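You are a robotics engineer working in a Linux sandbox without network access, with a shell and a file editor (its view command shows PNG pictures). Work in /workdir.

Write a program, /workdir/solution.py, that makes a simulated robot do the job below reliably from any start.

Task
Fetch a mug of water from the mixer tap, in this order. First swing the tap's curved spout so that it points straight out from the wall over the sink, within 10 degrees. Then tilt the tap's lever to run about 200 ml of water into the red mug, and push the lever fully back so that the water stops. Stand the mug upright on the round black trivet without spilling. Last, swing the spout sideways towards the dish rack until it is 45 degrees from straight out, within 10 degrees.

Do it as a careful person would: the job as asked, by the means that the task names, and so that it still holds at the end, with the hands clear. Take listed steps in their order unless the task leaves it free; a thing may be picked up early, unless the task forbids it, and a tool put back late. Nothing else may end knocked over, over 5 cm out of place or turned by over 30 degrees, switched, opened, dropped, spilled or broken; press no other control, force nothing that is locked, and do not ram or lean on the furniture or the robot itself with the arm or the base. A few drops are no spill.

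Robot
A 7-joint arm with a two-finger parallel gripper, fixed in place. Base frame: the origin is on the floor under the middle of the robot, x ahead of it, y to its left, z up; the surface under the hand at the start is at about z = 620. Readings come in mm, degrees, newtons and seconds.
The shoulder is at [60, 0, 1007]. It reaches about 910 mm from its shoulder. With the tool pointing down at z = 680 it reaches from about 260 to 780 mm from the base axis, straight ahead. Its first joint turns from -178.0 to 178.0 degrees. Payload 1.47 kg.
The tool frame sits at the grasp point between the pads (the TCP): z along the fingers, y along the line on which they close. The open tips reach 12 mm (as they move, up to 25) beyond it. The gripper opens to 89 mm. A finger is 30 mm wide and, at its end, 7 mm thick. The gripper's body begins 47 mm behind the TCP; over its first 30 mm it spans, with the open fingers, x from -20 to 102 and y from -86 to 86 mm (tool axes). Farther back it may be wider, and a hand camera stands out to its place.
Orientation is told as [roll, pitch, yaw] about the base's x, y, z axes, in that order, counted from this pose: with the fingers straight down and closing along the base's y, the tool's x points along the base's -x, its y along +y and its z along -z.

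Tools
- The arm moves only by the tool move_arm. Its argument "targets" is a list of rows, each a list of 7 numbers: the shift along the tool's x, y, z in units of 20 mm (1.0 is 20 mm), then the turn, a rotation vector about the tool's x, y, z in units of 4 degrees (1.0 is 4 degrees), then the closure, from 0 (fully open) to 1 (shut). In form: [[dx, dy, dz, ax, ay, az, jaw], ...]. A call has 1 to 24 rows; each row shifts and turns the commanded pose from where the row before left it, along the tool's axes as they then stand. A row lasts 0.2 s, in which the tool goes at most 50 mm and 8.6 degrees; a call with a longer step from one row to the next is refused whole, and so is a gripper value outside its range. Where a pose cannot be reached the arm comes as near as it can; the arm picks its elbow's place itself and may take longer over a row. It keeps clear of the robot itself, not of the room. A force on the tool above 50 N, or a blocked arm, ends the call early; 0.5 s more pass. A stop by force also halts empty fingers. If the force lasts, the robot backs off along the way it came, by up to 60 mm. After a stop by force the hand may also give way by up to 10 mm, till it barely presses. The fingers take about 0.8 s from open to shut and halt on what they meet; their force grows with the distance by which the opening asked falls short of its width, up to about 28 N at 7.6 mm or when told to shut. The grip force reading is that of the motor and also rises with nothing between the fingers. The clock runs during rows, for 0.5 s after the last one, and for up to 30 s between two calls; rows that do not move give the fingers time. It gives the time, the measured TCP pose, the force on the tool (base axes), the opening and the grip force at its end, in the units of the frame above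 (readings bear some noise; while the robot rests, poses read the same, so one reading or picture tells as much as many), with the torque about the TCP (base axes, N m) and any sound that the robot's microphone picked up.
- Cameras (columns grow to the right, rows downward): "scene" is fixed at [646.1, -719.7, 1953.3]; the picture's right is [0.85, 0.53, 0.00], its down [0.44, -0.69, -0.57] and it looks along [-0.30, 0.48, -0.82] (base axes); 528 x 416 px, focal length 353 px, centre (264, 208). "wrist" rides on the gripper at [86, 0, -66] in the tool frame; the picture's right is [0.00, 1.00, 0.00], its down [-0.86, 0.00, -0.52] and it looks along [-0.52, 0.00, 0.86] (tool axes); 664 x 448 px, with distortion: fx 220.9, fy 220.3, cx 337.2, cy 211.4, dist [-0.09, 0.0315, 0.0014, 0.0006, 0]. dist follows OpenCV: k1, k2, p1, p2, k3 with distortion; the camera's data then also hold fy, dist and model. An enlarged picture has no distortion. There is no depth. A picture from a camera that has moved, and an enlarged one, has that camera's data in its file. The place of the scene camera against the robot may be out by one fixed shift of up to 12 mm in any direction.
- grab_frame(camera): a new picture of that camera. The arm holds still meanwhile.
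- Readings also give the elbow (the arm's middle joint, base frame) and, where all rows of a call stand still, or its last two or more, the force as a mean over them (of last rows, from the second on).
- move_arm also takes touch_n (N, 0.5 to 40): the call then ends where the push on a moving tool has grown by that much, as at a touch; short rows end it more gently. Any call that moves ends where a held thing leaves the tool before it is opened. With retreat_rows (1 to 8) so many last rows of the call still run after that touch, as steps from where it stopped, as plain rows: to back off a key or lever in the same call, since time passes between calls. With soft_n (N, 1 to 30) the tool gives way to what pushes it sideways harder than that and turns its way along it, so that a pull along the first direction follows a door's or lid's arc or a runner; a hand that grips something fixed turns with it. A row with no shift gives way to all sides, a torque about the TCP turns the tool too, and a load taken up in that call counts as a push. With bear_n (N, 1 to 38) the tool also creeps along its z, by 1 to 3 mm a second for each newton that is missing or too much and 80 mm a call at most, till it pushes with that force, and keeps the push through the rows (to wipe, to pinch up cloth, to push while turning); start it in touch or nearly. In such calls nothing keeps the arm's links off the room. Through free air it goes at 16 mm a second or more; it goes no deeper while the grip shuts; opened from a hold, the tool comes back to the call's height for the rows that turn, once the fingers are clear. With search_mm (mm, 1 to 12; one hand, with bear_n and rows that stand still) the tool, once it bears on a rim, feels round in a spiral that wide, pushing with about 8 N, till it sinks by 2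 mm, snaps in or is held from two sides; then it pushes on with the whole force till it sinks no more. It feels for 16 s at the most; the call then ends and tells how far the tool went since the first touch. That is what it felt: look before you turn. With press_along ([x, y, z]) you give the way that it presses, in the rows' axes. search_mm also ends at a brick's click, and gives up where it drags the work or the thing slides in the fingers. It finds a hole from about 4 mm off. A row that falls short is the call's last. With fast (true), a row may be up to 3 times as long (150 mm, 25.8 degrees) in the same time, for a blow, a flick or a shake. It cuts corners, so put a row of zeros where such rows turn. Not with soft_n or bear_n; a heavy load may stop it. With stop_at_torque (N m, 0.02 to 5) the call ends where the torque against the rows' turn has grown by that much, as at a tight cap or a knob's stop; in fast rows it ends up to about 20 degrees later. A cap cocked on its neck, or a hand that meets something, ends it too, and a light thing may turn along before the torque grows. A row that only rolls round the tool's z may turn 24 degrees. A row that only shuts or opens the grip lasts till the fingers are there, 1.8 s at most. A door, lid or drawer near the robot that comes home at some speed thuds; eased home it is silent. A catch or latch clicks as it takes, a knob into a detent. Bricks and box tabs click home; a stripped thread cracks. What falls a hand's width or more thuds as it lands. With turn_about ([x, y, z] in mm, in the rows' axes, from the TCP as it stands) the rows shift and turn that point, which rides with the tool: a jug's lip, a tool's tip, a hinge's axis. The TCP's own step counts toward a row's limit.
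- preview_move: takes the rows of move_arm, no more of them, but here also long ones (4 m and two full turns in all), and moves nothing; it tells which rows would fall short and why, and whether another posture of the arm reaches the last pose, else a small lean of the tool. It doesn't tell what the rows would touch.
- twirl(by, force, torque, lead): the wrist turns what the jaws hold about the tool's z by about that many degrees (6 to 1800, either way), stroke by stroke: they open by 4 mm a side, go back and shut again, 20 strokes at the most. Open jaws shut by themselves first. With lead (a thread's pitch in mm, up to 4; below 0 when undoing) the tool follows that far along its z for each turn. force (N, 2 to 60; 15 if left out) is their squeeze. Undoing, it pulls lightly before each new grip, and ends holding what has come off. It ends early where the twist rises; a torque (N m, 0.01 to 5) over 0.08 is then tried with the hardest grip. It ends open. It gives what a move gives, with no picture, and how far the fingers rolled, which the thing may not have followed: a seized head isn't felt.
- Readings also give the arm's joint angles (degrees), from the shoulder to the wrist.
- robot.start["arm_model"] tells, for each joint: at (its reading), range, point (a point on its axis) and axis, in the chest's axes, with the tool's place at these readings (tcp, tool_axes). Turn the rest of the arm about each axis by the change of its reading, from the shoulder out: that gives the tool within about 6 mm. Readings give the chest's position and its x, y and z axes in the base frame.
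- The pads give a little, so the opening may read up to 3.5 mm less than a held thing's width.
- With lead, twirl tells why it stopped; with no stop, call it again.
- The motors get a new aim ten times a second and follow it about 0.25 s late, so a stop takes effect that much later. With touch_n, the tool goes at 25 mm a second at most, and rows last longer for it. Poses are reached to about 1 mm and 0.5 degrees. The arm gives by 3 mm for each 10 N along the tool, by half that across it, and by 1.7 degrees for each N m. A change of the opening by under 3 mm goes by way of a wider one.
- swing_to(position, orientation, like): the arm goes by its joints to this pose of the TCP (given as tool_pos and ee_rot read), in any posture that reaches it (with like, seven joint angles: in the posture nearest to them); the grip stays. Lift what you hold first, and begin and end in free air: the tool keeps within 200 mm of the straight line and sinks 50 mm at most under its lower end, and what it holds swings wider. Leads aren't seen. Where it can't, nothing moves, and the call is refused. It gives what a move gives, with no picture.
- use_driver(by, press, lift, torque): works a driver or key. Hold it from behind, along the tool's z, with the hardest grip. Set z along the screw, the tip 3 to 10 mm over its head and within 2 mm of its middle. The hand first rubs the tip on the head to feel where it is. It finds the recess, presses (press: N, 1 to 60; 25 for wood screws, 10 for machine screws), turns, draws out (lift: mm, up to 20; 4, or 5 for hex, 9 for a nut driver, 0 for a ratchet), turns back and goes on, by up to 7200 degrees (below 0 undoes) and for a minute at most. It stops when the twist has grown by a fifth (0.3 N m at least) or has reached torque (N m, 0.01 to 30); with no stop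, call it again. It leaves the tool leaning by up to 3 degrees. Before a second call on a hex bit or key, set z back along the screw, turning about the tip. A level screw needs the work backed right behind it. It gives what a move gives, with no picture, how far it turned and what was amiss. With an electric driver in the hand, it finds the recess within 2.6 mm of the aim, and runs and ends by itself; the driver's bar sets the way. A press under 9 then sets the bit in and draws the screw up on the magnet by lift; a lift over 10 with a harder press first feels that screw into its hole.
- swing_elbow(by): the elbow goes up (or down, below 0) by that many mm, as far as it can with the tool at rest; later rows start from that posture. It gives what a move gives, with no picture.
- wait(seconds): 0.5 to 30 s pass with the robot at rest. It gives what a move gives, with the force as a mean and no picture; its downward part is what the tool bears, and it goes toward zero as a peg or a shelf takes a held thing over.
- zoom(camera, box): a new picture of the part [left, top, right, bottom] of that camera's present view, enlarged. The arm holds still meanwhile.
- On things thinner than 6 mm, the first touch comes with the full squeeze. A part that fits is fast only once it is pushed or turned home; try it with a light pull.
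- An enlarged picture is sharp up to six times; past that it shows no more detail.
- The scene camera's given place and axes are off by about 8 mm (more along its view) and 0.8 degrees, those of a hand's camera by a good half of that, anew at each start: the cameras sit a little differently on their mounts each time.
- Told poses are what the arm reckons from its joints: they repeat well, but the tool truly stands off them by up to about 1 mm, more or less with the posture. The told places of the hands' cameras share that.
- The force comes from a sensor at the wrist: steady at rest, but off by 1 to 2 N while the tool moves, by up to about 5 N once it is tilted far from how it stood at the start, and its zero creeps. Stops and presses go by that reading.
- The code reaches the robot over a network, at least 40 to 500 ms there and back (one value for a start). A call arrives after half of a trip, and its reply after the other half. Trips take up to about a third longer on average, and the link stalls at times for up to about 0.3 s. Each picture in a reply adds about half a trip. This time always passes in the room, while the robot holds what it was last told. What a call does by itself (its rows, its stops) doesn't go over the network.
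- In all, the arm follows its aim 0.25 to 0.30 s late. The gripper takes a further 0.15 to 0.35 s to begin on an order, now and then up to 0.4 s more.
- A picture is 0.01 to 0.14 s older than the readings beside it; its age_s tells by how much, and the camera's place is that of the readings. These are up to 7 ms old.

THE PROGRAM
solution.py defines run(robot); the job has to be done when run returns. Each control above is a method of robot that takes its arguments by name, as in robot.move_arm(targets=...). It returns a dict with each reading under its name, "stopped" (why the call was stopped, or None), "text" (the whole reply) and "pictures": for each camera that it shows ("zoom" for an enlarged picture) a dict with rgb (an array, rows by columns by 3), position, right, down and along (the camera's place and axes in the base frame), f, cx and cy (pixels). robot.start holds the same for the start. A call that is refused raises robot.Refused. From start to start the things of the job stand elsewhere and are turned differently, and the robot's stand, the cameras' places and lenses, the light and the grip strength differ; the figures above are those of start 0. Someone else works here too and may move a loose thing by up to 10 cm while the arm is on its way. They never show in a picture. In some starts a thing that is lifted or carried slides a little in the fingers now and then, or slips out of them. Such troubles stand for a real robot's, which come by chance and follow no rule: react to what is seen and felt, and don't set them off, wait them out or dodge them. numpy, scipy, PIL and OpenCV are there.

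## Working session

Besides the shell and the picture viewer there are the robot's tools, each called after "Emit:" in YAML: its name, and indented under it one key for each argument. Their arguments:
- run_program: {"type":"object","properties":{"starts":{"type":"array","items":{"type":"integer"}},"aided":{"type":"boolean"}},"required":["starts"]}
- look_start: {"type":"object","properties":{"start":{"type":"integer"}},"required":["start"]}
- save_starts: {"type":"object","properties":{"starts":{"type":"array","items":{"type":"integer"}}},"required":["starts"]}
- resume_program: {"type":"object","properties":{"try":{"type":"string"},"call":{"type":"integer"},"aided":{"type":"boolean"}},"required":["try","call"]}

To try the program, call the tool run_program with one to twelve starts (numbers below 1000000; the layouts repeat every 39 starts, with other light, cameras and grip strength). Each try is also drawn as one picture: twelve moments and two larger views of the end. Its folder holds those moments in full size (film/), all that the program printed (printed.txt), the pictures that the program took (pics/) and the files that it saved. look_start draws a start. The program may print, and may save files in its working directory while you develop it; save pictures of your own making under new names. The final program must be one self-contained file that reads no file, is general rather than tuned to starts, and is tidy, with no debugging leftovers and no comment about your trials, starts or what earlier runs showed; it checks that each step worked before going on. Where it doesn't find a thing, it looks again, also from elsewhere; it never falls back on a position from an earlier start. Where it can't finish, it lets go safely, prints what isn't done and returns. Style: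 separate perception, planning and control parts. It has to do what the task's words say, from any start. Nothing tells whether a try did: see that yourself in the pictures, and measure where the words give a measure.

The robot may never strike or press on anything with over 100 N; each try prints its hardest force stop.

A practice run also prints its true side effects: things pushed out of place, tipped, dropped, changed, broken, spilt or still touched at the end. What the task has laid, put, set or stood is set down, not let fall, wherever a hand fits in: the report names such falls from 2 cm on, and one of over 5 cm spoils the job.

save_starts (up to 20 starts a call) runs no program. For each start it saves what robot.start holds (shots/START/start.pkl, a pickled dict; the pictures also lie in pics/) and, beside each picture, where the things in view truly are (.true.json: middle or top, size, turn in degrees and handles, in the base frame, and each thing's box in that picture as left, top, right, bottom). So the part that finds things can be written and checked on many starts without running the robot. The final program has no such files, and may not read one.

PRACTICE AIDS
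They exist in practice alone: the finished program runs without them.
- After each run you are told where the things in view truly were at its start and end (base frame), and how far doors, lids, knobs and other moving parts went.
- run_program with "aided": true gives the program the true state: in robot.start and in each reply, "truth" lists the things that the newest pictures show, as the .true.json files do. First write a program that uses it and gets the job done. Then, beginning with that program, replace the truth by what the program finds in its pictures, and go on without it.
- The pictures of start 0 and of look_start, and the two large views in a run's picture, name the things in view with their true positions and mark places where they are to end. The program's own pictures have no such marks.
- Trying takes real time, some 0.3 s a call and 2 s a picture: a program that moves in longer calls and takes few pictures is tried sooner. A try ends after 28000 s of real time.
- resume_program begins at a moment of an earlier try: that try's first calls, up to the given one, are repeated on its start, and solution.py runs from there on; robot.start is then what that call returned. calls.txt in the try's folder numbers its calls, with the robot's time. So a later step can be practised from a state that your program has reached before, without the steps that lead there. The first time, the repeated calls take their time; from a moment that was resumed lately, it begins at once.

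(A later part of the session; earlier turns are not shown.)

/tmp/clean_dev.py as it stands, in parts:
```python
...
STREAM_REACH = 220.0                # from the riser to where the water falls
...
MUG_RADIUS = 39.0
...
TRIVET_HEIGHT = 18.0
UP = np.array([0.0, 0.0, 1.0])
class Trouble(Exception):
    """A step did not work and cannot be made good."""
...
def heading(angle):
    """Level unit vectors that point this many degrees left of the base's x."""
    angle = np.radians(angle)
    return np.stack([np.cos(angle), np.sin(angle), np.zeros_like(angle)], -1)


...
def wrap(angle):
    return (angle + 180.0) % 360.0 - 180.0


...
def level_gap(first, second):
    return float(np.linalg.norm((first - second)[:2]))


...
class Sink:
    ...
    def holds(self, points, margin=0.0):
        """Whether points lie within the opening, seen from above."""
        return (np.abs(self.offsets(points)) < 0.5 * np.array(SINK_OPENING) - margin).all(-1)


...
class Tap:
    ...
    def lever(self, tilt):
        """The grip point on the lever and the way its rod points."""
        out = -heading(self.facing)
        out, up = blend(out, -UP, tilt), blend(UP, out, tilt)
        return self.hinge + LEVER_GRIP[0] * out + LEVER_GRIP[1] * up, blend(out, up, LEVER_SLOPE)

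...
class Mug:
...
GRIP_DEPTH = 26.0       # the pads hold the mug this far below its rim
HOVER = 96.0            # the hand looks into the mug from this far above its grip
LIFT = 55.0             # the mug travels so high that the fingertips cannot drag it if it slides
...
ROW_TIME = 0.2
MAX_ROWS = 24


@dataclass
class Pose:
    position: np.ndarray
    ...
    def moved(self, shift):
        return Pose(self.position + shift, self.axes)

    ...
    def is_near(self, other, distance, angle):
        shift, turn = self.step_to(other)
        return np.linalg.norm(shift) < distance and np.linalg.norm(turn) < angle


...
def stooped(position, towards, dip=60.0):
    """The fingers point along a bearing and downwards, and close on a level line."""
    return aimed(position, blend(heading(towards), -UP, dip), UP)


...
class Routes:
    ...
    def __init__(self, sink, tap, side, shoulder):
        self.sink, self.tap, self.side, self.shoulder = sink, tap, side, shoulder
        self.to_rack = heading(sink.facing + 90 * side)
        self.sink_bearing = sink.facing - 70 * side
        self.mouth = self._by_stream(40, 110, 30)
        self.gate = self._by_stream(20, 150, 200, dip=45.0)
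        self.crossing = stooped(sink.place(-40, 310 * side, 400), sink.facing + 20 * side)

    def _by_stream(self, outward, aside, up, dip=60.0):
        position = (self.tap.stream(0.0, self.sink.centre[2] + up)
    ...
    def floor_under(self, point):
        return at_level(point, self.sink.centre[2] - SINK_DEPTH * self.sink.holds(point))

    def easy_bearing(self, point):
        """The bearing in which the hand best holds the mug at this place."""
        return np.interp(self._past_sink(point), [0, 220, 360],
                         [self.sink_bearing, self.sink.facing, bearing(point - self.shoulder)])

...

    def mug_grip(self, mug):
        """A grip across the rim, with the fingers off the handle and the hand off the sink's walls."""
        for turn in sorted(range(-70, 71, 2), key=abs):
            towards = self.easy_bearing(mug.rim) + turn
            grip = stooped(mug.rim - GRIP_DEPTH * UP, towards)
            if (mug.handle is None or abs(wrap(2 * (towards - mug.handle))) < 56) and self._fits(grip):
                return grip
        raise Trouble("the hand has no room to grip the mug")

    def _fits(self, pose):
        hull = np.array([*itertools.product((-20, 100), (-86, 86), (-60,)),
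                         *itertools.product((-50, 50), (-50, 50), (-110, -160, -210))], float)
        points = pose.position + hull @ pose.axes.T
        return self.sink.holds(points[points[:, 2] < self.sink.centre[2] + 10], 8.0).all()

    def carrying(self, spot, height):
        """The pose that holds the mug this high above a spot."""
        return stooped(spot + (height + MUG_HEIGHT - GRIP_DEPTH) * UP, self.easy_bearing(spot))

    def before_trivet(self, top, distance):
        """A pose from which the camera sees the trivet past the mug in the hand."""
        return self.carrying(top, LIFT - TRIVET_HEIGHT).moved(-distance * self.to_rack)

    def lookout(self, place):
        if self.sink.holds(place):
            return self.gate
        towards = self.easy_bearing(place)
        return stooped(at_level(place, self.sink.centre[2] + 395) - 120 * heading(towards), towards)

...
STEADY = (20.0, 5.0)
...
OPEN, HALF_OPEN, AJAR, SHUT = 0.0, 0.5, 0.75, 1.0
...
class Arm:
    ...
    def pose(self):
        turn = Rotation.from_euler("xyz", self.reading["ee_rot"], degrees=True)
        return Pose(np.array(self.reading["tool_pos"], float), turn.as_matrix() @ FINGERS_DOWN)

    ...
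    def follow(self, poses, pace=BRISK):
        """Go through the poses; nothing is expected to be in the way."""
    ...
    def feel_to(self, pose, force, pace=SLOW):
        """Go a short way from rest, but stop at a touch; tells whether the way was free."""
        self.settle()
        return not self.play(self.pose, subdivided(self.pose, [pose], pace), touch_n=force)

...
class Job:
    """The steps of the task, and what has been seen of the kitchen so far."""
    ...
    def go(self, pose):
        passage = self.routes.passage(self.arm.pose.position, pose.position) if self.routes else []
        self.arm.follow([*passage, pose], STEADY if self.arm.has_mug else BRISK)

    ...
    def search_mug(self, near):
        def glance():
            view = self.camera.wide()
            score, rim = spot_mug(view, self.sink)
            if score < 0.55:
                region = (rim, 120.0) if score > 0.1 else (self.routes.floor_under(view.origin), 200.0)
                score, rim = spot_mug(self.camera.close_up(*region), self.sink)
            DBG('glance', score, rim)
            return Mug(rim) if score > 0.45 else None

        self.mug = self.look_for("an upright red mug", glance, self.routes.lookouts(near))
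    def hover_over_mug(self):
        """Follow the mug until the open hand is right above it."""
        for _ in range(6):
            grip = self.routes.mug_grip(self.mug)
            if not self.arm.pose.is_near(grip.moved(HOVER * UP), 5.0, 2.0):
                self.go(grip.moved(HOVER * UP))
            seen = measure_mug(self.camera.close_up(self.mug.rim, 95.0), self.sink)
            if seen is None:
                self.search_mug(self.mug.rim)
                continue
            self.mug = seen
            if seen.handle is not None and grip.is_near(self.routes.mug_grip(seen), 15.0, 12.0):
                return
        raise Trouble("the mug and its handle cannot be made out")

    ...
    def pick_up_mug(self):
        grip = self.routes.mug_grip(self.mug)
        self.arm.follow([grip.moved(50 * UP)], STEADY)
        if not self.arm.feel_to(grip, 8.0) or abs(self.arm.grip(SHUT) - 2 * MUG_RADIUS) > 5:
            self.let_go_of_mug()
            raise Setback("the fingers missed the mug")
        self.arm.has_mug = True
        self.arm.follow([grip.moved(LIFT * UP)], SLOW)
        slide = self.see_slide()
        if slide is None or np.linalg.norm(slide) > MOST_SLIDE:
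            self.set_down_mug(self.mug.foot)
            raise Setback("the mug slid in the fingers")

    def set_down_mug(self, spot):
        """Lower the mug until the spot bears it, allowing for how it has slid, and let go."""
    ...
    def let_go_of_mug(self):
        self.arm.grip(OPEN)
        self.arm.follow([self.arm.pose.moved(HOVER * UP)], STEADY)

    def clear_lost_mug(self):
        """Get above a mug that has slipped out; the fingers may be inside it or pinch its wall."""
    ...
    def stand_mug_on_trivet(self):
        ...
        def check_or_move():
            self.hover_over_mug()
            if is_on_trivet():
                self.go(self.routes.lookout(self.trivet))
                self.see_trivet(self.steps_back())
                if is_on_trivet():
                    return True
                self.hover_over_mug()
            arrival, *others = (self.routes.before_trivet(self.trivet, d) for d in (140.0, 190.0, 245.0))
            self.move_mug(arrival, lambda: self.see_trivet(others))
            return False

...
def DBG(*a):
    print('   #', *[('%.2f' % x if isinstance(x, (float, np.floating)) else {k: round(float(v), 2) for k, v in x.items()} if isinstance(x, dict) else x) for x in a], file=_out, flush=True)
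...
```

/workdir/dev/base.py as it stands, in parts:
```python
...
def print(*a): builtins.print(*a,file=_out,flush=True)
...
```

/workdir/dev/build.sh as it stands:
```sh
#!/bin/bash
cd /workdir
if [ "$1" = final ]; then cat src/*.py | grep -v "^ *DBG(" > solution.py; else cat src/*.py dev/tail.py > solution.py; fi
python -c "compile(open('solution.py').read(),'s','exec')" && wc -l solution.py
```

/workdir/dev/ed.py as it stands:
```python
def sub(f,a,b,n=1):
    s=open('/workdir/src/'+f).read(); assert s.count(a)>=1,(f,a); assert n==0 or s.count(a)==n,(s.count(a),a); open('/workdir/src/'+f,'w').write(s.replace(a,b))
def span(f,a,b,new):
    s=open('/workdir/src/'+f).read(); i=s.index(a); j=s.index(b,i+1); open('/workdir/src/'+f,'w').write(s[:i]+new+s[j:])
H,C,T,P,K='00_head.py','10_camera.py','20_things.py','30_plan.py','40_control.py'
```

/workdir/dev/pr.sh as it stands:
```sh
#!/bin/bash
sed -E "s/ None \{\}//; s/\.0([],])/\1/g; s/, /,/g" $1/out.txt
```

View /workdir/view/a.png

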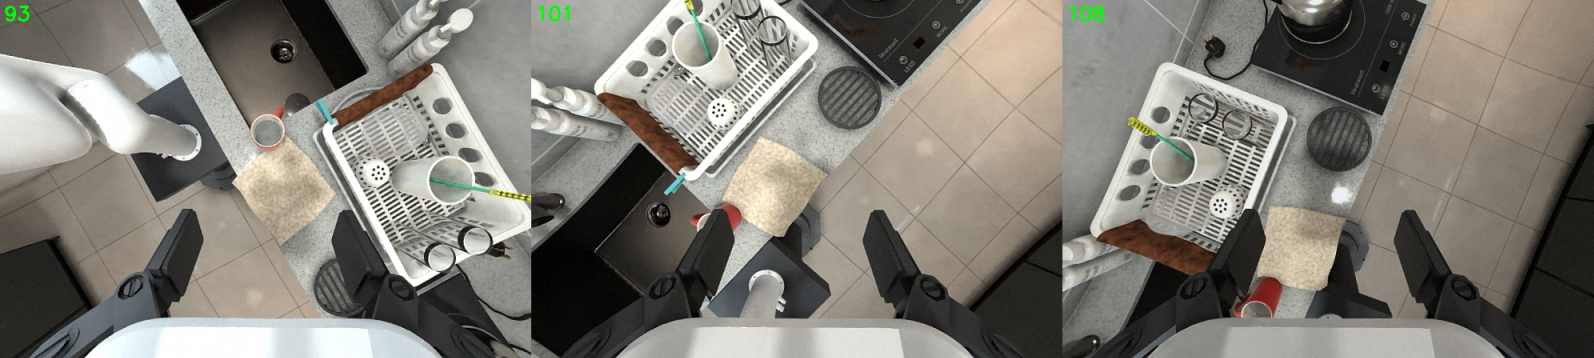

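```bash
cd /workdir && python3 - <<'E'
exec(open('/workdir/dev/ed.py').read())
sub(K,"            return Mug(rim) if score > 0.45 else None\n",
"""            # From beside the sink, a mug in it looks like a half-hidden one at its edge.
            if score > 0.45 and (rim[2] > self.sink.centre[2] or self.sink.holds(view.origin, -30.0)):
                return Mug(rim)
            return None
""")
span(P,"        for turn in sorted(range(-70, 71, 2), key=abs):","        raise Trouble(\"the hand has no room",
'''        for leeway, turn in itertools.product((28, 46), sorted(range(-70, 71, 2), key=abs)):
            towards = self.easy_bearing(mug.rim) + turn
            grip = stooped(mug.rim - GRIP_DEPTH * UP, towards)
            askew = 0.0 if mug.handle is None else abs(wrap(2 * (towards - mug.handle))) / 2
            if askew < leeway and self._fits(grip):
                return grip
''')
sub(P,"    def _fits(self, pose):\n","    def _fits(self, pose):\n        if any(pose.is_near(blocked, 10.0, 17.0) for blocked in self.blocked_grips):\n            return False\n")
sub(P,"sink.facing + 20 * side)\n","sink.facing + 20 * side)\n        self.blocked_grips = []\n")
sub(K,"""        if not self.arm.feel_to(grip, 8.0) or abs(self.arm.grip(SHUT) - 2 * MUG_RADIUS) > 5:
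""","""        way_is_free = self.arm.feel_to(grip, 8.0)
        if not way_is_free:
            self.routes.blocked_grips.append(grip)
        if not way_is_free or abs(self.arm.grip(SHUT) - 2 * MUG_RADIUS) > 5:
""")
E
dev/build.sh; cp solution.py /tmp/clean_dev.py
cat > dev/shove.py <<'E'


# ---- dev: displace the mug with the robot and keep the old belief
_S = {}
def _shove(job, shift):
    old = job.mug
    job.hover_over_mug(); job.pick_up_mug()
    job.set_down_mug(job.routes.floor_under(job.mug.foot + [*shift, 0]))
    job.mug = old; DBG('SETBACK shoved', shift)
def _plan(job):
    if not _S:
        k = int(job.arm.robot.start['pictures']['wrist']['rgb'].sum()) % 1000
        _S['p'] = SHOVES.get(k, SHOVES[None]); print('SHOVES', k, _S['p'])
    return _S['p']
_f, _w, _t = Job.find_mug_and_trivet, Job.run_water, Job.stand_mug_on_trivet
def f(self):
    _f(self); pose = self.arm.pose; _shove(self, _plan(self)[0]); self.go(pose)
def w(self, ml):
    if 'w' not in _S: _S['w'] = 1; pose = self.arm.pose; _shove(self, _plan(self)[1]); self.go(pose)
    _w(self, ml)
def t(self):
    _shove(self, _plan(self)[2]); self.trivet = self.trivet + [*_plan(self)[3], 0]; _t(self)
Job.find_mug_and_trivet, Job.run_water, Job.stand_mug_on_trivet = f, w, t
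E
cat dev/shove.py >> solution.py
cat >> solution.py <<'E'
SHOVES = {659: [(78, 0), (95, 0), (0, 100), (0, -100)], 44: [(-45, 0), (-100, 0), (70, -70), (70, 70)], 74: [(70, 70), (-25, 25), (70, 70), (-70, 70)], None: [(0, 100), (0, -100), (-70, 70), (100, 0)]}
E
```

```text
1311 solution.py
```

Emit:
run_program:
  starts: [23,35,4,17]

```text
start 23: the program ran to its end; ended at 396 s after 284 calls; force stops 0; side effects: none; picture: runs/014_start23/film.png
truly, at the start (base frame, mm): tap spout middle [665.0, 127.0, 1127.0], turned to -40.0 degrees (shut 0.0, open 60.0); mug middle [280.0, -608.0, 894.0], turned -90.0 degrees; trivet top [290.0, -730.0, 864.0], turned -90.0 degrees; peg jaw middle [440.0, -275.0, 965.0], turned to -1.8 degrees (shut -12.0, open 22.0); clothes peg middle [440.0, -276.0, 950.0], turned -90.0 degrees; beige cloth middle [277.0, -395.0, 848.0], its own corners [[154.0, -305.0, 821.0], [188.0, -531.0, 850.0], [401.0, -481.0, 848.0], [357.0, -259.0, 850.0]], 99% lying open
truly, at the end (base frame, mm): tap spout middle [647.0, 76.0, 1127.0], turned to -0.0 degrees (shut 0.0, open 60.0); mug middle [475.0, 28.0, 667.0], turned 73.0 degrees; trivet top [290.0, -730.0, 864.0], turned -90.0 degrees; tap lever middle [657.0, 76.0, 905.0], turned to 30.0 degrees (shut 0.0, open 30.0); basket strainer middle [572.0, 78.0, 595.0], turned -90.0 degrees; sink plug middle [500.0, -158.0, 633.0], turned -90.0 degrees; dish soap middle [745.0, 197.0, 914.0], turned -90.0 degrees; dish soap pump middle [743.0, 196.0, 1008.0], slid to -0.0 (shut 0.0, open 12.0); hand soap middle [751.0, -186.0, 914.0], turned -98.0 degrees; peg jaw middle [446.0, -275.0, 965.0], turned to -1.8 degrees (shut -12.0, open 22.0); scouring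 cream middle [745.0, 287.0, 966.0], turned -98.0 degrees; brown cloth middle [586.0, -302.0, 926.0], its own corners [[459.0, -323.0, 900.0], [710.0, -327.0, 902.0], [709.0, -295.0, 871.0], [463.0, -296.0, 876.0]], 26% lying open; hand soap pump middle [749.0, -187.0, 1008.0], slid to -0.0 (shut 0.0, open 12.0); bottle wash middle [746.0, -253.0, 914.0], turned -85.0 degrees; degreaser spray middle [718.0, 401.0, 966.0], turned -90.0 degrees
truly, parts that move: tap spout turns from 0 (shut) to 60 (open) degrees: -40 at the start, -40 to -0 on the way, -0 at the end; peg jaw turns from -12 (shut) to 22 (open) degrees: -1.8 at the start, -1.8 to -1.2 on the way, -1.8 at the end; hand soap pump slides from 0 (shut) to 12 (open) mm: -0 at the start, -0 to -0 on the way, -0 at the end; bottle wash pump slides from 0 (shut) to 12 (open) mm: -0 at the start, -0 to -0 on the way, -0 at the end; first sink socket switch turns from 0 (shut) to 16 (open) degrees: 0 at the start, 0 to 0 on the way, 0 at the end; second sink socket switch turns from 0 (shut) to 16 (open) degrees: 0 at the start, 0 to 0 on the way, 0 at the end; scouring cream flip cap turns from 0 (shut) to 150 (open) degrees: -0 at the start, -0 to -0 on the way, -0 at the end; dish soap pump slides from 0 (shut) to 12 (open) mm: -0 at the start, -0 to -0 on the way, -0 at the end
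SHOVES 659 [(78, 0), (95, 0), (0, 100), (0, -100)]
Stopped because the mug slid in the fingers, in 7 tries. Not done: run about 200 ml into the mug and shut the tap; stand the mug on the trivet; swing the spout towards the dish rack.

start 35: the program ran to its end; ended at 314 s after 207 calls; force stops 0; side effects: none; picture: runs/014_start35/film.png
truly, at the start (base frame, mm): tap spout middle [665.0, 177.0, 1127.0], turned to -40.0 degrees (shut 0.0, open 60.0); mug middle [280.0, -558.0, 894.0], turned -90.0 degrees; trivet top [290.0, -680.0, 864.0], turned -90.0 degrees; peg jaw middle [440.0, -225.0, 965.0], turned to -1.8 degrees (shut -12.0, open 22.0); clothes peg middle [440.0, -226.0, 950.0], turned -90.0 degrees; beige cloth middle [277.0, -345.0, 848.0], its own corners [[154.0, -255.0, 821.0], [188.0, -481.0, 850.0], [402.0, -431.0, 848.0], [357.0, -209.0, 850.0]], 99% lying open
truly, at the end (base frame, mm): tap spout middle [670.0, 70.0, 1127.0], turned to 44.7 degrees (shut 0.0, open 60.0); mug middle [301.0, -694.0, 911.0], turned -43.0 degrees; peg jaw middle [443.0, -226.0, 965.0], turned to -1.8 degrees (shut -12.0, open 22.0); clothes peg middle [443.0, -227.0, 950.0], turned -90.0 degrees; first sink socket switch middle [765.0, -116.0, 1542.0], turned to 0.0 degrees (shut 0.0, open 16.0); hand soap pump middle [749.0, -137.0, 1008.0], slid to -0.0 (shut 0.0, open 12.0); bottle wash pump middle [744.0, -203.0, 1008.0], slid to -0.0 (shut 0.0, open 12.0); second sink socket switch middle [765.0, -222.0, 1550.0], turned to 0.0 degrees (shut 0.0, open 16.0); brown cloth middle [582.0, -252.0, 926.0], its own corners [[455.0, -274.0, 900.0], [706.0, -276.0, 902.0], [705.0, -244.0, 871.0], [459.0, -248.0, 876.0]], 26%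 lying open
truly, parts that move: tap spout turns from 0 (shut) to 60 (open) degrees: -40 at the start, -40 to 44.7 on the way, 44.7 at the end; peg jaw turns from -12 (shut) to 22 (open) degrees: -1.8 at the start, -1.8 to -1.8 on the way, -1.8 at the end; first sink socket switch turns from 0 (shut) to 16 (open) degrees: 0 at the start, 0 to 0 on the way, 0 at the end; hand soap pump slides from 0 (shut) to 12 (open) mm: -0 at the start, -0 to -0 on the way, -0 at the end; bottle wash pump slides from 0 (shut) to 12 (open) mm: -0 at the start, -0 to -0 on the way, -0 at the end; second sink socket switch turns from 0 (shut) to 16 (open) degrees: 0 at the start, 0 to 0 on the way, 0 at the end; scouring cream flip cap turns from 0 (shut) to 150 (open) degrees: -0 at the start, -0 to -0 on the way, -0 at the end; dish soap pump slides from 0 (shut) to 12 (open) mm: -0 at the start, -0 to -0 on the way, -0 at the end
SHOVES 44 [(-45, 0), (-100, 0), (70, -70), (70, 70)]
Done: about 198 ml in the mug, spout 45 degrees towards the rack.

start 4: the program ran to its end; ended at 358 s after 199 calls; force stops 0; side effects: none; picture: runs/014_start4/film.png
truly, at the start (base frame, mm): tap spout middle [715.0, 227.0, 1127.0], turned to -40.0 degrees (shut 0.0, open 60.0); mug middle [330.0, -508.0, 894.0], turned -90.0 degrees; trivet top [340.0, -630.0, 864.0], turned -90.0 degrees; peg jaw middle [490.0, -175.0, 965.0], turned to -1.8 degrees (shut -12.0, open 22.0); clothes peg middle [490.0, -176.0, 950.0], turned -90.0 degrees; beige cloth middle [327.0, -295.0, 848.0], its own corners [[204.0, -205.0, 821.0], [238.0, -431.0, 850.0], [452.0, -381.0, 848.0], [407.0, -159.0, 850.0]], 99% lying open; dotted bowl middle [544.0, -362.0, 901.0], turned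 -90.0 degrees
truly, at the end (base frame, mm): tap spout middle [697.0, 175.0, 1127.0], turned to 0.4 degrees (shut 0.0, open 60.0); mug middle [281.0, -330.0, 896.0], turned -57.0 degrees; trivet top [340.0, -630.0, 864.0], turned -90.0 degrees; beige cloth middle [327.0, -295.0, 848.0], its own corners [[204.0, -205.0, 822.0], [238.0, -431.0, 850.0], [452.0, -381.0, 848.0], [407.0, -159.0, 850.0]], 99% lying open; peg jaw middle [490.0, -175.0, 965.0], turned to -1.8 degrees (shut -12.0, open 22.0); clothes peg middle [490.0, -176.0, 950.0], turned -90.0 degrees; dotted bowl middle [544.0, -362.0, 901.0], turned -90.0 degrees; trivet middle [340.0, -630.0, 855.0], turned -90.0 degrees; tall glass middle [538.0, -558.0, 938.0], turned -90.0 degrees; clear plastic tub middle [645.0, -301.0, 921.0], turned -90.0 degrees; brown cloth middle [630.0, -202.0, 926.0], its own corners [[504.0, -223.0, 900.0], [754.0, -226.0, 902.0], [753.0, -194.0, 871.0], [507.0, -197.0, 876.0]], 26% lying open; dish rack middle [627.0, -416.0, 905.0], turned -90.0 degrees; cutlery cup middle [645.0, -435.0, 930.0], turned -90.0 degrees; drip tray middle [628.0, -397.0, 855.0], turned -90.0 degrees; small bottle brush middle [657.0, -449.0, 964.0], turned -141.0 degrees; tall glass middle [618.0, -563.0, 938.0], turned -90.0 degrees
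truly, parts that move: tap spout turns from 0 (shut) to 60 (open) degrees: -40 at the start, -40 to 0.4 on the way, 0.4 at the end; peg jaw turns from -12 (shut) to 22 (open) degrees: -1.8 at the start, -1.8 to -1.8 on the way, -1.8 at the end; hand soap pump slides from 0 (shut) to 12 (open) mm: -0 at the start, -0 to -0 on the way, -0 at the end; bottle wash pump slides from 0 (shut) to 12 (open) mm: -0 at the start, -0 to -0 on the way, -0 at the end; second sink socket switch turns from 0 (shut) to 16 (open) degrees: 0 at the start, 0 to 0 on the way, 0 at the end; scouring cream flip cap turns from 0 (shut) to 150 (open) degrees: -0 at the start, -0 to -0 on the way, -0 at the end; dish soap pump slides from 0 (shut) to 12 (open) mm: -0 at the start, -0 to -0 on the way, -0 at the end; tap lever turns from 0 (shut) to 30 (open) degrees: 0 at the start, 0 to 13 on the way, 0 at the end
SHOVES 74 [(70, 70), (-25, 25), (70, 70), (-70, 70)]
Stopped because the trivet cannot be seen. Not done: stand the mug on the trivet; swing the spout towards the dish rack.

start 17: the program ran to its end; ended at 152 s after 85 calls; force stops 0; side effects: none; picture: runs/014_start17/film.png
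truly, at the start (base frame, mm): tap spout middle [665.0, 227.0, 1127.0], turned to -40.0 degrees (shut 0.0, open 60.0); mug middle [280.0, -508.0, 894.0], turned -90.0 degrees; trivet top [290.0, -630.0, 864.0], turned -90.0 degrees; peg jaw middle [440.0, -175.0, 965.0], turned to -1.8 degrees (shut -12.0, open 22.0); clothes peg middle [440.0, -176.0, 950.0], turned -90.0 degrees; brown cloth middle [580.0, -202.0, 926.0], its own corners [[454.0, -223.0, 900.0], [704.0, -226.0, 902.0], [703.0, -194.0, 871.0], [457.0, -197.0, 876.0]], 26% lying open; dotted bowl middle [494.0, -362.0, 901.0], turned -90.0 degrees; clear plastic tub middle [595.0, -301.0, 921.0], turned -90.0 degrees; beige cloth middle [277.0, -295.0, 848.0], its own corners [[154.0, -205.0, 821.0], [188.0, -431.0, 850.0], [401.0, -381.0, 848.0], [357.0, -159.0, 850.0]], 99% lying open
truly, at the end (base frame, mm): tap spout middle [647.0, 176.0, 1127.0], turned to -0.2 degrees (shut 0.0, open 60.0); mug middle [509.0, 186.0, 667.0], turned 46.0 degrees; trivet top [290.0, -630.0, 864.0], turned -90.0 degrees; basket strainer middle [572.0, 178.0, 595.0], turned -90.0 degrees; tap lever middle [664.0, 176.0, 916.0], turned to 0.0 degrees (shut 0.0, open 30.0); sink plug middle [500.0, -58.0, 633.0], turned -90.0 degrees; dish soap middle [745.0, 297.0, 914.0], turned -90.0 degrees; dish soap pump middle [743.0, 296.0, 1008.0], slid to -0.0 (shut 0.0, open 12.0); scouring cream middle [745.0, 387.0, 966.0], turned -98.0 degrees; hand soap middle [751.0, -86.0, 914.0], turned -98.0 degrees; peg jaw middle [440.0, -175.0, 965.0], turned to -1.8 degrees (shut -12.0, open 22.0); brown cloth middle [580.0, -202.0, 926.0], its own corners [[454.0, -223.0, 900.0], [704.0, -226.0, 902.0], [703.0, -194.0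, 871.0], [457.0, -197.0, 876.0]], 26% lying open; degreaser spray middle [718.0, 501.0, 966.0], turned -90.0 degrees; bottle wash middle [746.0, -153.0, 914.0], turned -85.0 degrees; hand soap pump middle [749.0, -87.0, 1008.0], slid to -0.0 (shut 0.0, open 12.0)
truly, parts that move: tap spout turns from 0 (shut) to 60 (open) degrees: -40 at the start, -40 to -0.2 on the way, -0.2 at the end; peg jaw turns from -12 (shut) to 22 (open) degrees: -1.8 at the start, -1.8 to -1.8 on the way, -1.8 at the end; first sink socket switch turns from 0 (shut) to 16 (open) degrees: 0 at the start, 0 to 0 on the way, 0 at the end; hand soap pump slides from 0 (shut) to 12 (open) mm: -0 at the start, -0 to -0 on the way, -0 at the end; bottle wash pump slides from 0 (shut) to 12 (open) mm: -0 at the start, -0 to -0 on the way, -0 at the end; second sink socket switch turns from 0 (shut) to 16 (open) degrees: 0 at the start, 0 to 0 on the way, 0 at the end; scouring cream flip cap turns from 0 (shut) to 150 (open) degrees: -0 at the start, -0 to -0 on the way, -0 at the end; dish soap pump slides from 0 (shut) to 12 (open) mm: -0 at the start, -0 to -0 on the way, -0 at the end
SHOVES 783 [(0, 100), (0, -100), (-70, 70), (100, 0)]
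Stopped because the mug slipped out of the fingers. Not done: run about 200 ml into the mug and shut the tap; stand the mug on the trivet; swing the spout towards the dish rack.
```

```bash
cd /workdir && big() { python3 - "$1" <<'E'
import sys,re
for l in open(sys.argv[1]+'/out.txt'):
    m=re.search(r'F \[(.*?)\]',l); l=re.sub(r' None \{\}|\.0(?=[],])','',l.rstrip()).replace(', ',',')
    if 'SETBACK' in l or 'moved' in l or 'NOT' in l or 'trivet 0' in l or 'STOP' in l or (m and max(abs(float(x)) for x in m.group(1).split(','))>7 and 'tilt_to' not in l): print(l[:175])
E
}; big runs/014_start23 | head -24; echo; big runs/014_start35; echo; big runs/014_start4; echo; big runs/014_start17
```

```text
   # trivet 0.78 [ 288.1 -728.   862. ] [ 290.5 -733.1] 0.89
41 _shove/set_down_mug/feel_to 11 62.9 [358,-589.9,927.1] F [-2.2,0.7,-1.5] w 78.5 q [-32,26,-33,106,23,23,-8] STOP stopped in row 7: the force on the tool changed by as much 
   # SETBACK shoved (78,0)
59 move_mug/pick_up_mug/feel_to 5 84.2 [358.1,-589.7,920] F [0,0.8,0.2] w 88.8 q [-33,26,-32,107,30,23,-18] STOP stopped in row 5: the force on the tool changed by as much as 
   # SETBACK the fingers missed the mug
67 move_mug/pick_up_mug/feel_to 5 94.5 [358,-588.1,935.5] F [-1,1.1,0.8] w 88.8 q [-22,28,-43,105,17,26,13] STOP stopped in row 5: the force on the tool changed by as much as 
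   # SETBACK the fingers missed the mug
75 move_mug/pick_up_mug/feel_to 5 104.7 [357.5,-589.4,942.5] F [-0.9,-0.3,1.6] w 88.8 q [-15,34,-52,99,11,35,38] STOP stopped in row 4: the force on the tool changed by as muc
   # SETBACK the fingers missed the mug
83 move_mug/pick_up_mug/feel_to 6 115.1 [358.1,-589.9,942.4] F [-0.5,0.6,2.5] w 88.8 q [-14,42,-56,90,10,47,56] STOP stopped in row 5: the force on the tool changed by as much
   # SETBACK the fingers missed the mug
103 move_mug/set_down_mug/feel_to 11 152.3 [507.6,76.8,690.4] F [0.3,-0.4,-3.7] w 78.9 q [-14,32,18,131,70,20,-137] STOP stopped in row 11: the force on the tool changed by as
124 _shove/set_down_mug/feel_to 11 179.5 [603.2,76.2,691] F [0.3,-0.3,-3.5] w 77.2 q [-8,40,15,117,72,14,-119] STOP stopped in row 11: the force on the tool changed by as much
   # SETBACK shoved (95,0)
   # moved 0.36
   # SETBACK the mug does not stay under the outlet
140 hover_over_mug/go/follow 6 204.8 [598.3,75.8,785.5] F [-9.7,-0.7,-6.5] w 88.4 q [16,25,2,126,78,-7,-67]
141 check_or_pour/hover_over_mug/close_up/settle 0 206.0 [599.7,76.1,787.9] F [-9.22,-0.99,-6.52] w 88.4 q [15,25,4,126,79,-8,-68]
156 move_mug/set_down_mug/upward_force/settle 0 224.7 [504.1,69.4,711.2] F [0.34,-0.43,-7.12] w 77.2 q [-50,39,48,140,17,7,-98]
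157 move_mug/set_down_mug/feel_to 12 227.5 [504.6,68.6,692.1] F [0.5,0,-7.9] w 77.2 q [-48,43,46,139,16,4,-98] STOP stopped in row 11: the force on the tool changed by as much
173 pick_up_mug/see_slide/wide/settle 0 248.5 [497.4,52.9,745.6] F [0.52,-0.51,-7.18] w 78.5 q [-59,33,54,142,15,12,-95]
178 move_mug/set_down_mug/follow 2 252.3 [507.4,76.1,742] F [0.4,-0.5,-7.1] w 78.5 q [-54,34,53,141,15,10,-93]
179 move_mug/set_down_mug/upward_force/settle 0 253.4 [507.5,76,742.1] F [0.37,-0.56,-7.11] w 78.5 q [-54,34,53,141,15,10,-93]
180 move_mug/set_down_mug/feel_to 23 258.5 [507.6,74.8,693.1] F [0.7,-0.6,-7] w 78.5 q [-48,43,45,138,12,4,-95] STOP stopped in row 22: the force on the tool changed by as muc

   # trivet 0.77 [ 288.  -674.2  865.5] [ 288.2 -680. ] 0.83
   # SETBACK shoved (-45,0)
68 move_mug/set_down_mug/feel_to 11 107.8 [504,124.8,692.3] F [0.1,0,-2.6] w 78.8 q [17,31,-6,130,87,28,-140] STOP stopped in row 11: the force on the tool changed by as much 
86 _shove/set_down_mug/feel_to 11 131.6 [404,125,692.1] F [0.1,0.4,-2.6] w 78.8 q [17,22,-2,146,104,26,-156] STOP stopped in row 11: the force on the tool changed by as much a
   # SETBACK shoved (-100,0)
   # moved 0.44
   # SETBACK the mug does not stay under the outlet
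119 move_mug/set_down_mug/feel_to 11 175.4 [504.9,126.1,692.8] F [-0.2,0.5,-2.5] w 78.8 q [13,30,-2,130,85,26,-139] STOP stopped in row 11: the force on the tool changed by as
   # moved 0.00
159 _shove/set_down_mug/feel_to 11 234.6 [573.9,56,692.3] F [-0.2,0,-2.7] w 78.8 q [6,37,-7,118,70,34,-132] STOP stopped in row 11: the force on the tool changed by as much as
   # SETBACK shoved (70,-70)
   # trivet 0.84 [ 291.2 -672.   865.5] [ 286.6 -681.5] 0.57
   # trivet 0.93 [ 289.6 -683.5  865.5] [ 288.8 -680. ] 0.97

18 check_or_swing/follow 17 36.5 [587.2,175.2,1152.5] F [9.4,2.3,0] w 23.1 q [-35,-24,51,123,7,26,16]
   # trivet 0.75 [ 337.  -626.   864.8] [ 339.2 -630.3] 0.86
   # SETBACK shoved (70,70)
70 move_mug/set_down_mug/feel_to 11 132.7 [554,172.8,692.9] F [0.2,0.1,-2.6] w 77.2 q [17,36,-1,120,80,25,-129] STOP stopped in row 11: the force on the tool changed by as muc
   # SETBACK shoved (-25,25)
   # moved 0.42
   # SETBACK the mug does not stay under the outlet
   # moved 0.00
   # SETBACK shoved (70,70)
   # trivet 0.56 [ 337.2 -622.3  864.8] [ 339.3 -629.3] 0.84
   # NOT SEEN the trivet
   # trivet 0.42 [ 337.2 -622.3  864.8] [ 337.8 -622.9] 0.47
   # NOT SEEN the trivet
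   # trivet 0.19 [ 337.2 -617.3  864.8] [ 337.2 -617.3] 0.00
   # NOT SEEN the trivet
195 give_up/set_down_mug/feel_to 12 350.5 [270.3,-314.3,919.8] F [1,0.5,-2.1] w 79.3 q [-63,-31,9,166,-10,16,25] STOP stopped in row 12: the force on the tool changed by as mu

   # trivet 0.79 [ 290.7 -624.4  863.7] [ 289.9 -629.4] 0.81
41 _shove/set_down_mug/feel_to 11 75.0 [279.8,-388.8,919.7] F [-0.5,0.4,-0.8] w 77.2 q [-42,-16,-21,153,-30,13,29] STOP stopped in row 11: the force on the tool changed by as 
   # SETBACK shoved (0,100)
71 move_mug/set_down_mug/feel_to 11 130.1 [506.4,173.7,704.7] F [0.1,-0.1,-2.6] w 77.7 q [148,-42,-134,137,22,-2,-89] STOP stopped in row 11: the force on the tool changed by 
```

```bash
cd /workdir; cp /tmp/clean_dev.py solution.py; dev/pr.sh runs/014_start23 | sed -n '/^120 /,/^155 /p' | grep -v "#\|zoom\|grab\|settle" | cut -c1-150; echo; dev/pr.sh runs/014_start35 | sed -n '/^161 /,/^182 /p' | grep -v "#\|zoom\|grab\|settle" | cut -c1-150; echo;  dev/pr.sh runs/014_start17 | sed -n '/^60 /,/^85 /p' | grep -v "#\|zoom\|grab\|settle" | cut -c1-150
```

```text
122 _shove/set_down_mug/follow 6 175.4 [602.7,76.1,712] F [0.4,0.2,-3.6] w 77.2 q [-7,36,14,119,70,15,-116]
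124 _shove/set_down_mug/feel_to 11 179.5 [603.2,76.2,691] F [0.3,-0.3,-3.5] w 77.2 q [-8,40,15,117,72,14,-119] STOP stopped in row 11: the force on th
125 _shove/set_down_mug/follow 1 180.3 [603.5,76.1,690.9] F [0.2,0.1,1.8] w 77.2 q [-8,40,16,117,73,13,-120]
127 set_down_mug/let_go_of_mug/grip 3 183.6 [603.1,76,690.9] F [0.44,-0.19,-1.4] w 88.8 q [-8,40,16,117,73,13,-120]
128 set_down_mug/let_go_of_mug/follow 5 185.2 [603.7,76,784.5] F [0.6,0,-0.9] w 88.8 q [-3,25,9,123,58,22,-101]
129 w/go/follow 3 186.5 [507.8,75.3,786.8] F [0.8,-0.3,-1] w 88.8 q [-6,12,14,141,73,18,-114]
130 run_water/go/follow 10 189.1 [488.1,-75.5,1044.4] F [0.3,-0.4,-1] w 88.8 q [-23,-6,-8,119,44,81,-114]
131 run_water/go/follow 17 193.2 [591.3,-19.3,1005.4] F [0.5,-0.3,-1.2] w 43.9 q [-19,14,-8,113,71,83,6]
136 run_water/go/follow 17 198.9 [487.4,-74.1,1044.3] F [0.2,-0.3,-0.9] w 43.9 q [-23,-7,-8,120,44,81,-113]
137 hover_over_mug/go/follow 10 201.5 [509.1,76.3,787] F [0.4,-0.1,-0.6] w 88.4 q [-4,12,12,141,73,19,-113]
140 hover_over_mug/go/follow 6 204.8 [598.3,75.8,785.5] F [-9.7,-0.7,-6.5] w 88.4 q [16,25,2,126,78,-7,-67]
145 move_mug/pick_up_mug/follow 3 208.1 [609.7,76.9,745.7] F [-0.4,-0.4,-2.8] w 88.4 q [-14,38,34,126,58,-25,-60]
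147 move_mug/pick_up_mug/feel_to 5 212.0 [602.9,75.4,690.8] F [0.7,0.3,-0.8] w 88.4 q [-13,48,33,123,53,-29,-58]
148 move_mug/pick_up_mug/grip 3 214.2 [602,74.9,690.9] F [0.93,0.21,-0.19] w 77.2 q [-13,48,33,124,53,-29,-58]
149 move_mug/pick_up_mug/follow 6 216.1 [603.3,74.9,743.9] F [0.6,0.4,-5.6] w 77.2 q [-9,36,29,124,67,-21,-66]
152 check_or_move/move_mug/follow 13 220.7 [507.3,75.5,741.6] F [0.5,-0.6,-6.3] w 77.2 q [-52,34,52,141,19,10,-96]
155 move_mug/set_down_mug/follow 3 223.5 [504.1,69.6,711] F [-0.1,-0.1,-6.9] w 77.2 q [-50,39,48,140,17,7,-98]

162 set_down_mug/let_go_of_mug/grip 3 238.9 [573.7,55.9,692.2] F [-0.19,0.4,0.13] w 88.8 q [6,37,-7,118,70,34,-132]
163 set_down_mug/let_go_of_mug/follow 5 240.5 [573.3,56.9,785.5] F [-0.2,0.2,0.2] w 88.8 q [9,23,-11,123,58,39,-119]
164 hover_over_mug/go/follow 3 241.7 [506,125.7,789] F [-0.4,0.6,0.5] w 88.8 q [15,14,-5,137,66,30,-118]
167 hover_over_mug/go/follow 6 244.8 [573.9,56.9,788.7] F [0.3,0.5,0.5] w 88.8 q [16,20,-5,131,85,10,-99]
170 move_mug/pick_up_mug/follow 3 247.3 [573.6,56.2,741.9] F [0.2,0.1,0.3] w 88.8 q [15,27,-6,126,100,13,-116]
172 move_mug/pick_up_mug/feel_to 5 251.0 [573.1,56.2,692.6] F [0.2,0.1,0] w 88.8 q [16,36,-8,122,113,15,-129]
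173 move_mug/pick_up_mug/grip 3 252.6 [573.3,56,692.9] F [0.12,0.14,0.18] w 78.3 q [16,36,-8,122,114,15,-129]
174 move_mug/pick_up_mug/follow 6 254.4 [572.7,55.8,746.9] F [0.3,0.7,-4.6] w 78.3 q [15,26,-6,127,98,12,-114]
177 check_or_move/move_mug/follow 24 261.1 [408.5,-34.3,971.7] F [0,0.7,-4.4] w 78.3 q [-2,-26,-19,144,25,62,-101]
178 check_or_move/move_mug/follow 24 266.5 [313.2,-396.6,970.5] F [-0.1,0.6,-4.7] w 78.3 q [-24,-12,-41,133,26,44,-78]
179 check_or_move/move_mug/follow 12 269.4 [357.8,-470.2,971.3] F [-3.3,1,-4.4] w 78.3 q [-34,0,-23,128,-9,23,14]

60 move_mug/pick_up_mug/grip 3 103.8 [279,-388.2,919.5] F [0.28,0.14,0.5] w 78.1 q [-40,-16,-24,154,-24,12,20]
61 move_mug/pick_up_mug/follow 6 105.8 [279,-387.4,973.8] F [0.2,0,-2.8] w 78.1 q [-39,-24,-23,149,-22,24,18]
64 check_or_move/move_mug/follow 24 113.5 [311.6,-168.6,969.8] F [0.1,0,-2.9] w 77.2 q [11,-53,-55,146,-12,68,-81]
65 check_or_move/move_mug/follow 24 119.2 [454.7,76.5,838.4] F [0.1,0.1,-2.8] w 77.7 q [78,-18,-77,151,27,25,-95]
66 check_or_move/move_mug/follow 11 122.2 [506.8,176.1,743.3] F [0.3,0.2,-2.6] w 77.7 q [146,-34,-130,139,24,3,-87]
69 move_mug/set_down_mug/follow 2 125.5 [505.7,174.1,726.9] F [0,0,-2.6] w 77.7 q [146,-38,-132,139,23,1,-88]
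71 move_mug/set_down_mug/feel_to 11 130.1 [506.4,173.7,704.7] F [0.1,-0.1,-2.6] w 77.7 q [148,-42,-134,137,22,-2,-89] STOP stopped in row 11: the forc
72 move_mug/set_down_mug/follow 1 131.1 [506.5,174.1,704.7] F [-0.2,-0.1,3.8] w 77.7 q [149,-42,-134,137,21,-2,-89]
74 set_down_mug/let_go_of_mug/grip 3 134.9 [506.4,174,704.7] F [0.17,0.06,-0.41] w 88.9 q [148,-42,-134,137,21,-2,-89]
75 set_down_mug/let_go_of_mug/follow 5 136.9 [505.4,175.2,798] F [0.2,0.1,0] w 88.9 q [137,-24,-121,140,24,12,-83]
76 hover_over_mug/go/follow 1 138.0 [506,176.2,784.9] F [0.5,0.3,0.4] w 88.9 q [138,-27,-123,141,23,8,-83]
80 _shove/pick_up_mug/follow 3 142.0 [506.3,171.8,739.6] F [0.2,0.2,0.1] w 88.9 q [145,-35,-131,139,20,3,-84]
82 _shove/pick_up_mug/feel_to 6 146.3 [505,171.4,689.3] F [0,0,0.2] w 88.9 q [149,-45,-136,137,16,-4,-86]
83 _shove/pick_up_mug/grip 3 148.9 [505.1,171.5,689.3] F [0.3,0.1,0.33] w 77.2 q [149,-45,-136,137,16,-4,-86]
84 _shove/pick_up_mug/follow 6 150.9 [506.4,172.4,745.9] F [0.2,0.6,0.1] w 74.4 q [145,-34,-130,140,23,4,-86]
```

```bash
cd /workdir && python3 - <<'E'
exec(open('/workdir/dev/ed.py').read())
span(P,"    def mug_grip(self, mug):","    def carrying(",'''    def mug_grip(self, mug):
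        """A grip across the rim, with the fingers off the handle and the hand off the sink's walls."""
        easy = self.easy_bearing(mug.rim)
        bearings = sorted(easy + np.arange(-70.0, 71.0, 2.0),
                          key=lambda way: abs(way - easy) + 0.5 * abs(way - self.sink.facing))
        leeways = (46.0,) if self.blocked_grips else (28.0, 46.0)
        for leeway, towards in itertools.product(leeways, bearings):
            grip = stooped(mug.rim - GRIP_DEPTH * UP, towards)
            askew = 0.0 if mug.handle is None else abs(wrap(2 * (towards - mug.handle))) / 2
            if askew < leeway and self._fits(grip):
                return grip
        raise Trouble("the hand has no room to grip the mug")

    def _fits(self, pose):
        if any(pose.is_near(blocked, 10.0, 17.0) for blocked in self.blocked_grips):
            return False
        points = pose.position + HAND_HULL @ pose.axes.T
        return self.sink.holds(points[points[:, 2] < self.sink.centre[2] + 10], 4.0).all()

    def hover(self, grip):
        """Where the open hand waits above a grip; it keeps out from under the tap's lever."""
        too_near = max(STREAM_REACH - 45.0 - level_gap(grip.position, self.tap.foot), 0.0)
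        return grip.moved(HOVER * UP - too_near * heading(self.sink.facing))

''')
sub(P,"MAX_ROWS = 24\n","""MAX_ROWS = 24
HAND_HULL = np.array([*itertools.product((-20, 20), (-86, 86), (-60,)),             # knuckles
                      *itertools.product((102,), (-45, 45), (-60,)),                # camera
                      *itertools.product((-50, 50), (-50, 50), (-110, -160, -210))], float)
""")
sub(K,"""            if not self.arm.pose.is_near(grip.moved(HOVER * UP), 5.0, 2.0):
                self.go(grip.moved(HOVER * UP))
""","""            if not self.arm.pose.is_near(self.routes.hover(grip), 5.0, 2.0):
                self.go(self.routes.hover(grip))
""")
sub(K,"        self.arm.follow([self.arm.pose.moved(HOVER * UP)], STEADY)\n",
"        self.arm.follow([self.arm.pose.moved(OVER_RIM * UP), self.routes.hover(self.arm.pose)], STEADY)\n")
sub(K,"self.arm.follow([grip.moved(50 * UP)], STEADY)","self.arm.follow([grip.moved(OVER_RIM * UP)], STEADY)")
sub(P,"HOVER = 96.0 ","OVER_RIM = 50.0         # the open fingers clear the rim this far above their grip\nHOVER = 96.0 ")
sub(K,"""            arrival, *others = (self.routes.before_trivet(self.trivet, d) for d in (140.0, 190.0, 245.0))
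""","""            arrival, *others = self.routes.before_trivet(self.trivet)
""")
span(P,"    def before_trivet(","    def lookout(self",'''    def before_trivet(self, top):
        """Poses from which the camera sees the trivet past the mug in the hand."""
        above = self.carrying(top, LIFT - TRIVET_HEIGHT)
        return [above.moved(-distance * self.to_rack) for distance in (140.0, 190.0, 245.0, 80.0)]

''')
E
dev/build.sh; cp solution.py /tmp/clean_dev.py
python3 - <<'E'
s=open('/workdir/dev/shove.py').read()
s=s.replace("""    job.hover_over_mug(); job.pick_up_mug()
    job.set_down_mug(job.routes.floor_under(job.mug.foot + [*shift, 0]))
""","""    while True:
        try:
            job.hover_over_mug(); job.pick_up_mug()
            job.set_down_mug(job.routes.floor_under(job.mug.foot + [*shift, 0])); break
        except Slipped: job.clear_lost_mug()
        except Setback: pass
""")
open('/workdir/dev/shove.py','w').write(s)
E
cat dev/shove.py >> solution.py
cat >> solution.py <<'E'
SHOVES = {659: [(78, 0), (95, 0), (0, 100), (0, -100)], 74: [(-30, 95), (75, 60), (75, -30), (0, -60)], None: [(0, 100), (0, -100), (-70, 70), (0, 50)]}
E
cat > dev/big.sh <<'X'
#!/bin/bash
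for r in "$@"; do echo "== $r"; python3 - "$r" <<'E'
import sys,re
for l in open(sys.argv[1]+'/out.txt'):
    m=re.search(r'F \[(.*?)\]',l); l=re.sub(r' None \{\}|\.0(?=[],])','',l.rstrip()).replace(', ',',')
    if 'set_down_mug/feel_to' in l and 'changed' in l: continue
    if 'SETBACK' in l or 'NOT' in l or 'REFUSED' in l or 'STOP' in l or (m and max(abs(float(x)) for x in m.group(1).split(','))>7.5 and 'tilt_to' not in l): print(l[:165])
E
done
X
chmod +x dev/big.sh
```

```text
1322 solution.py
```

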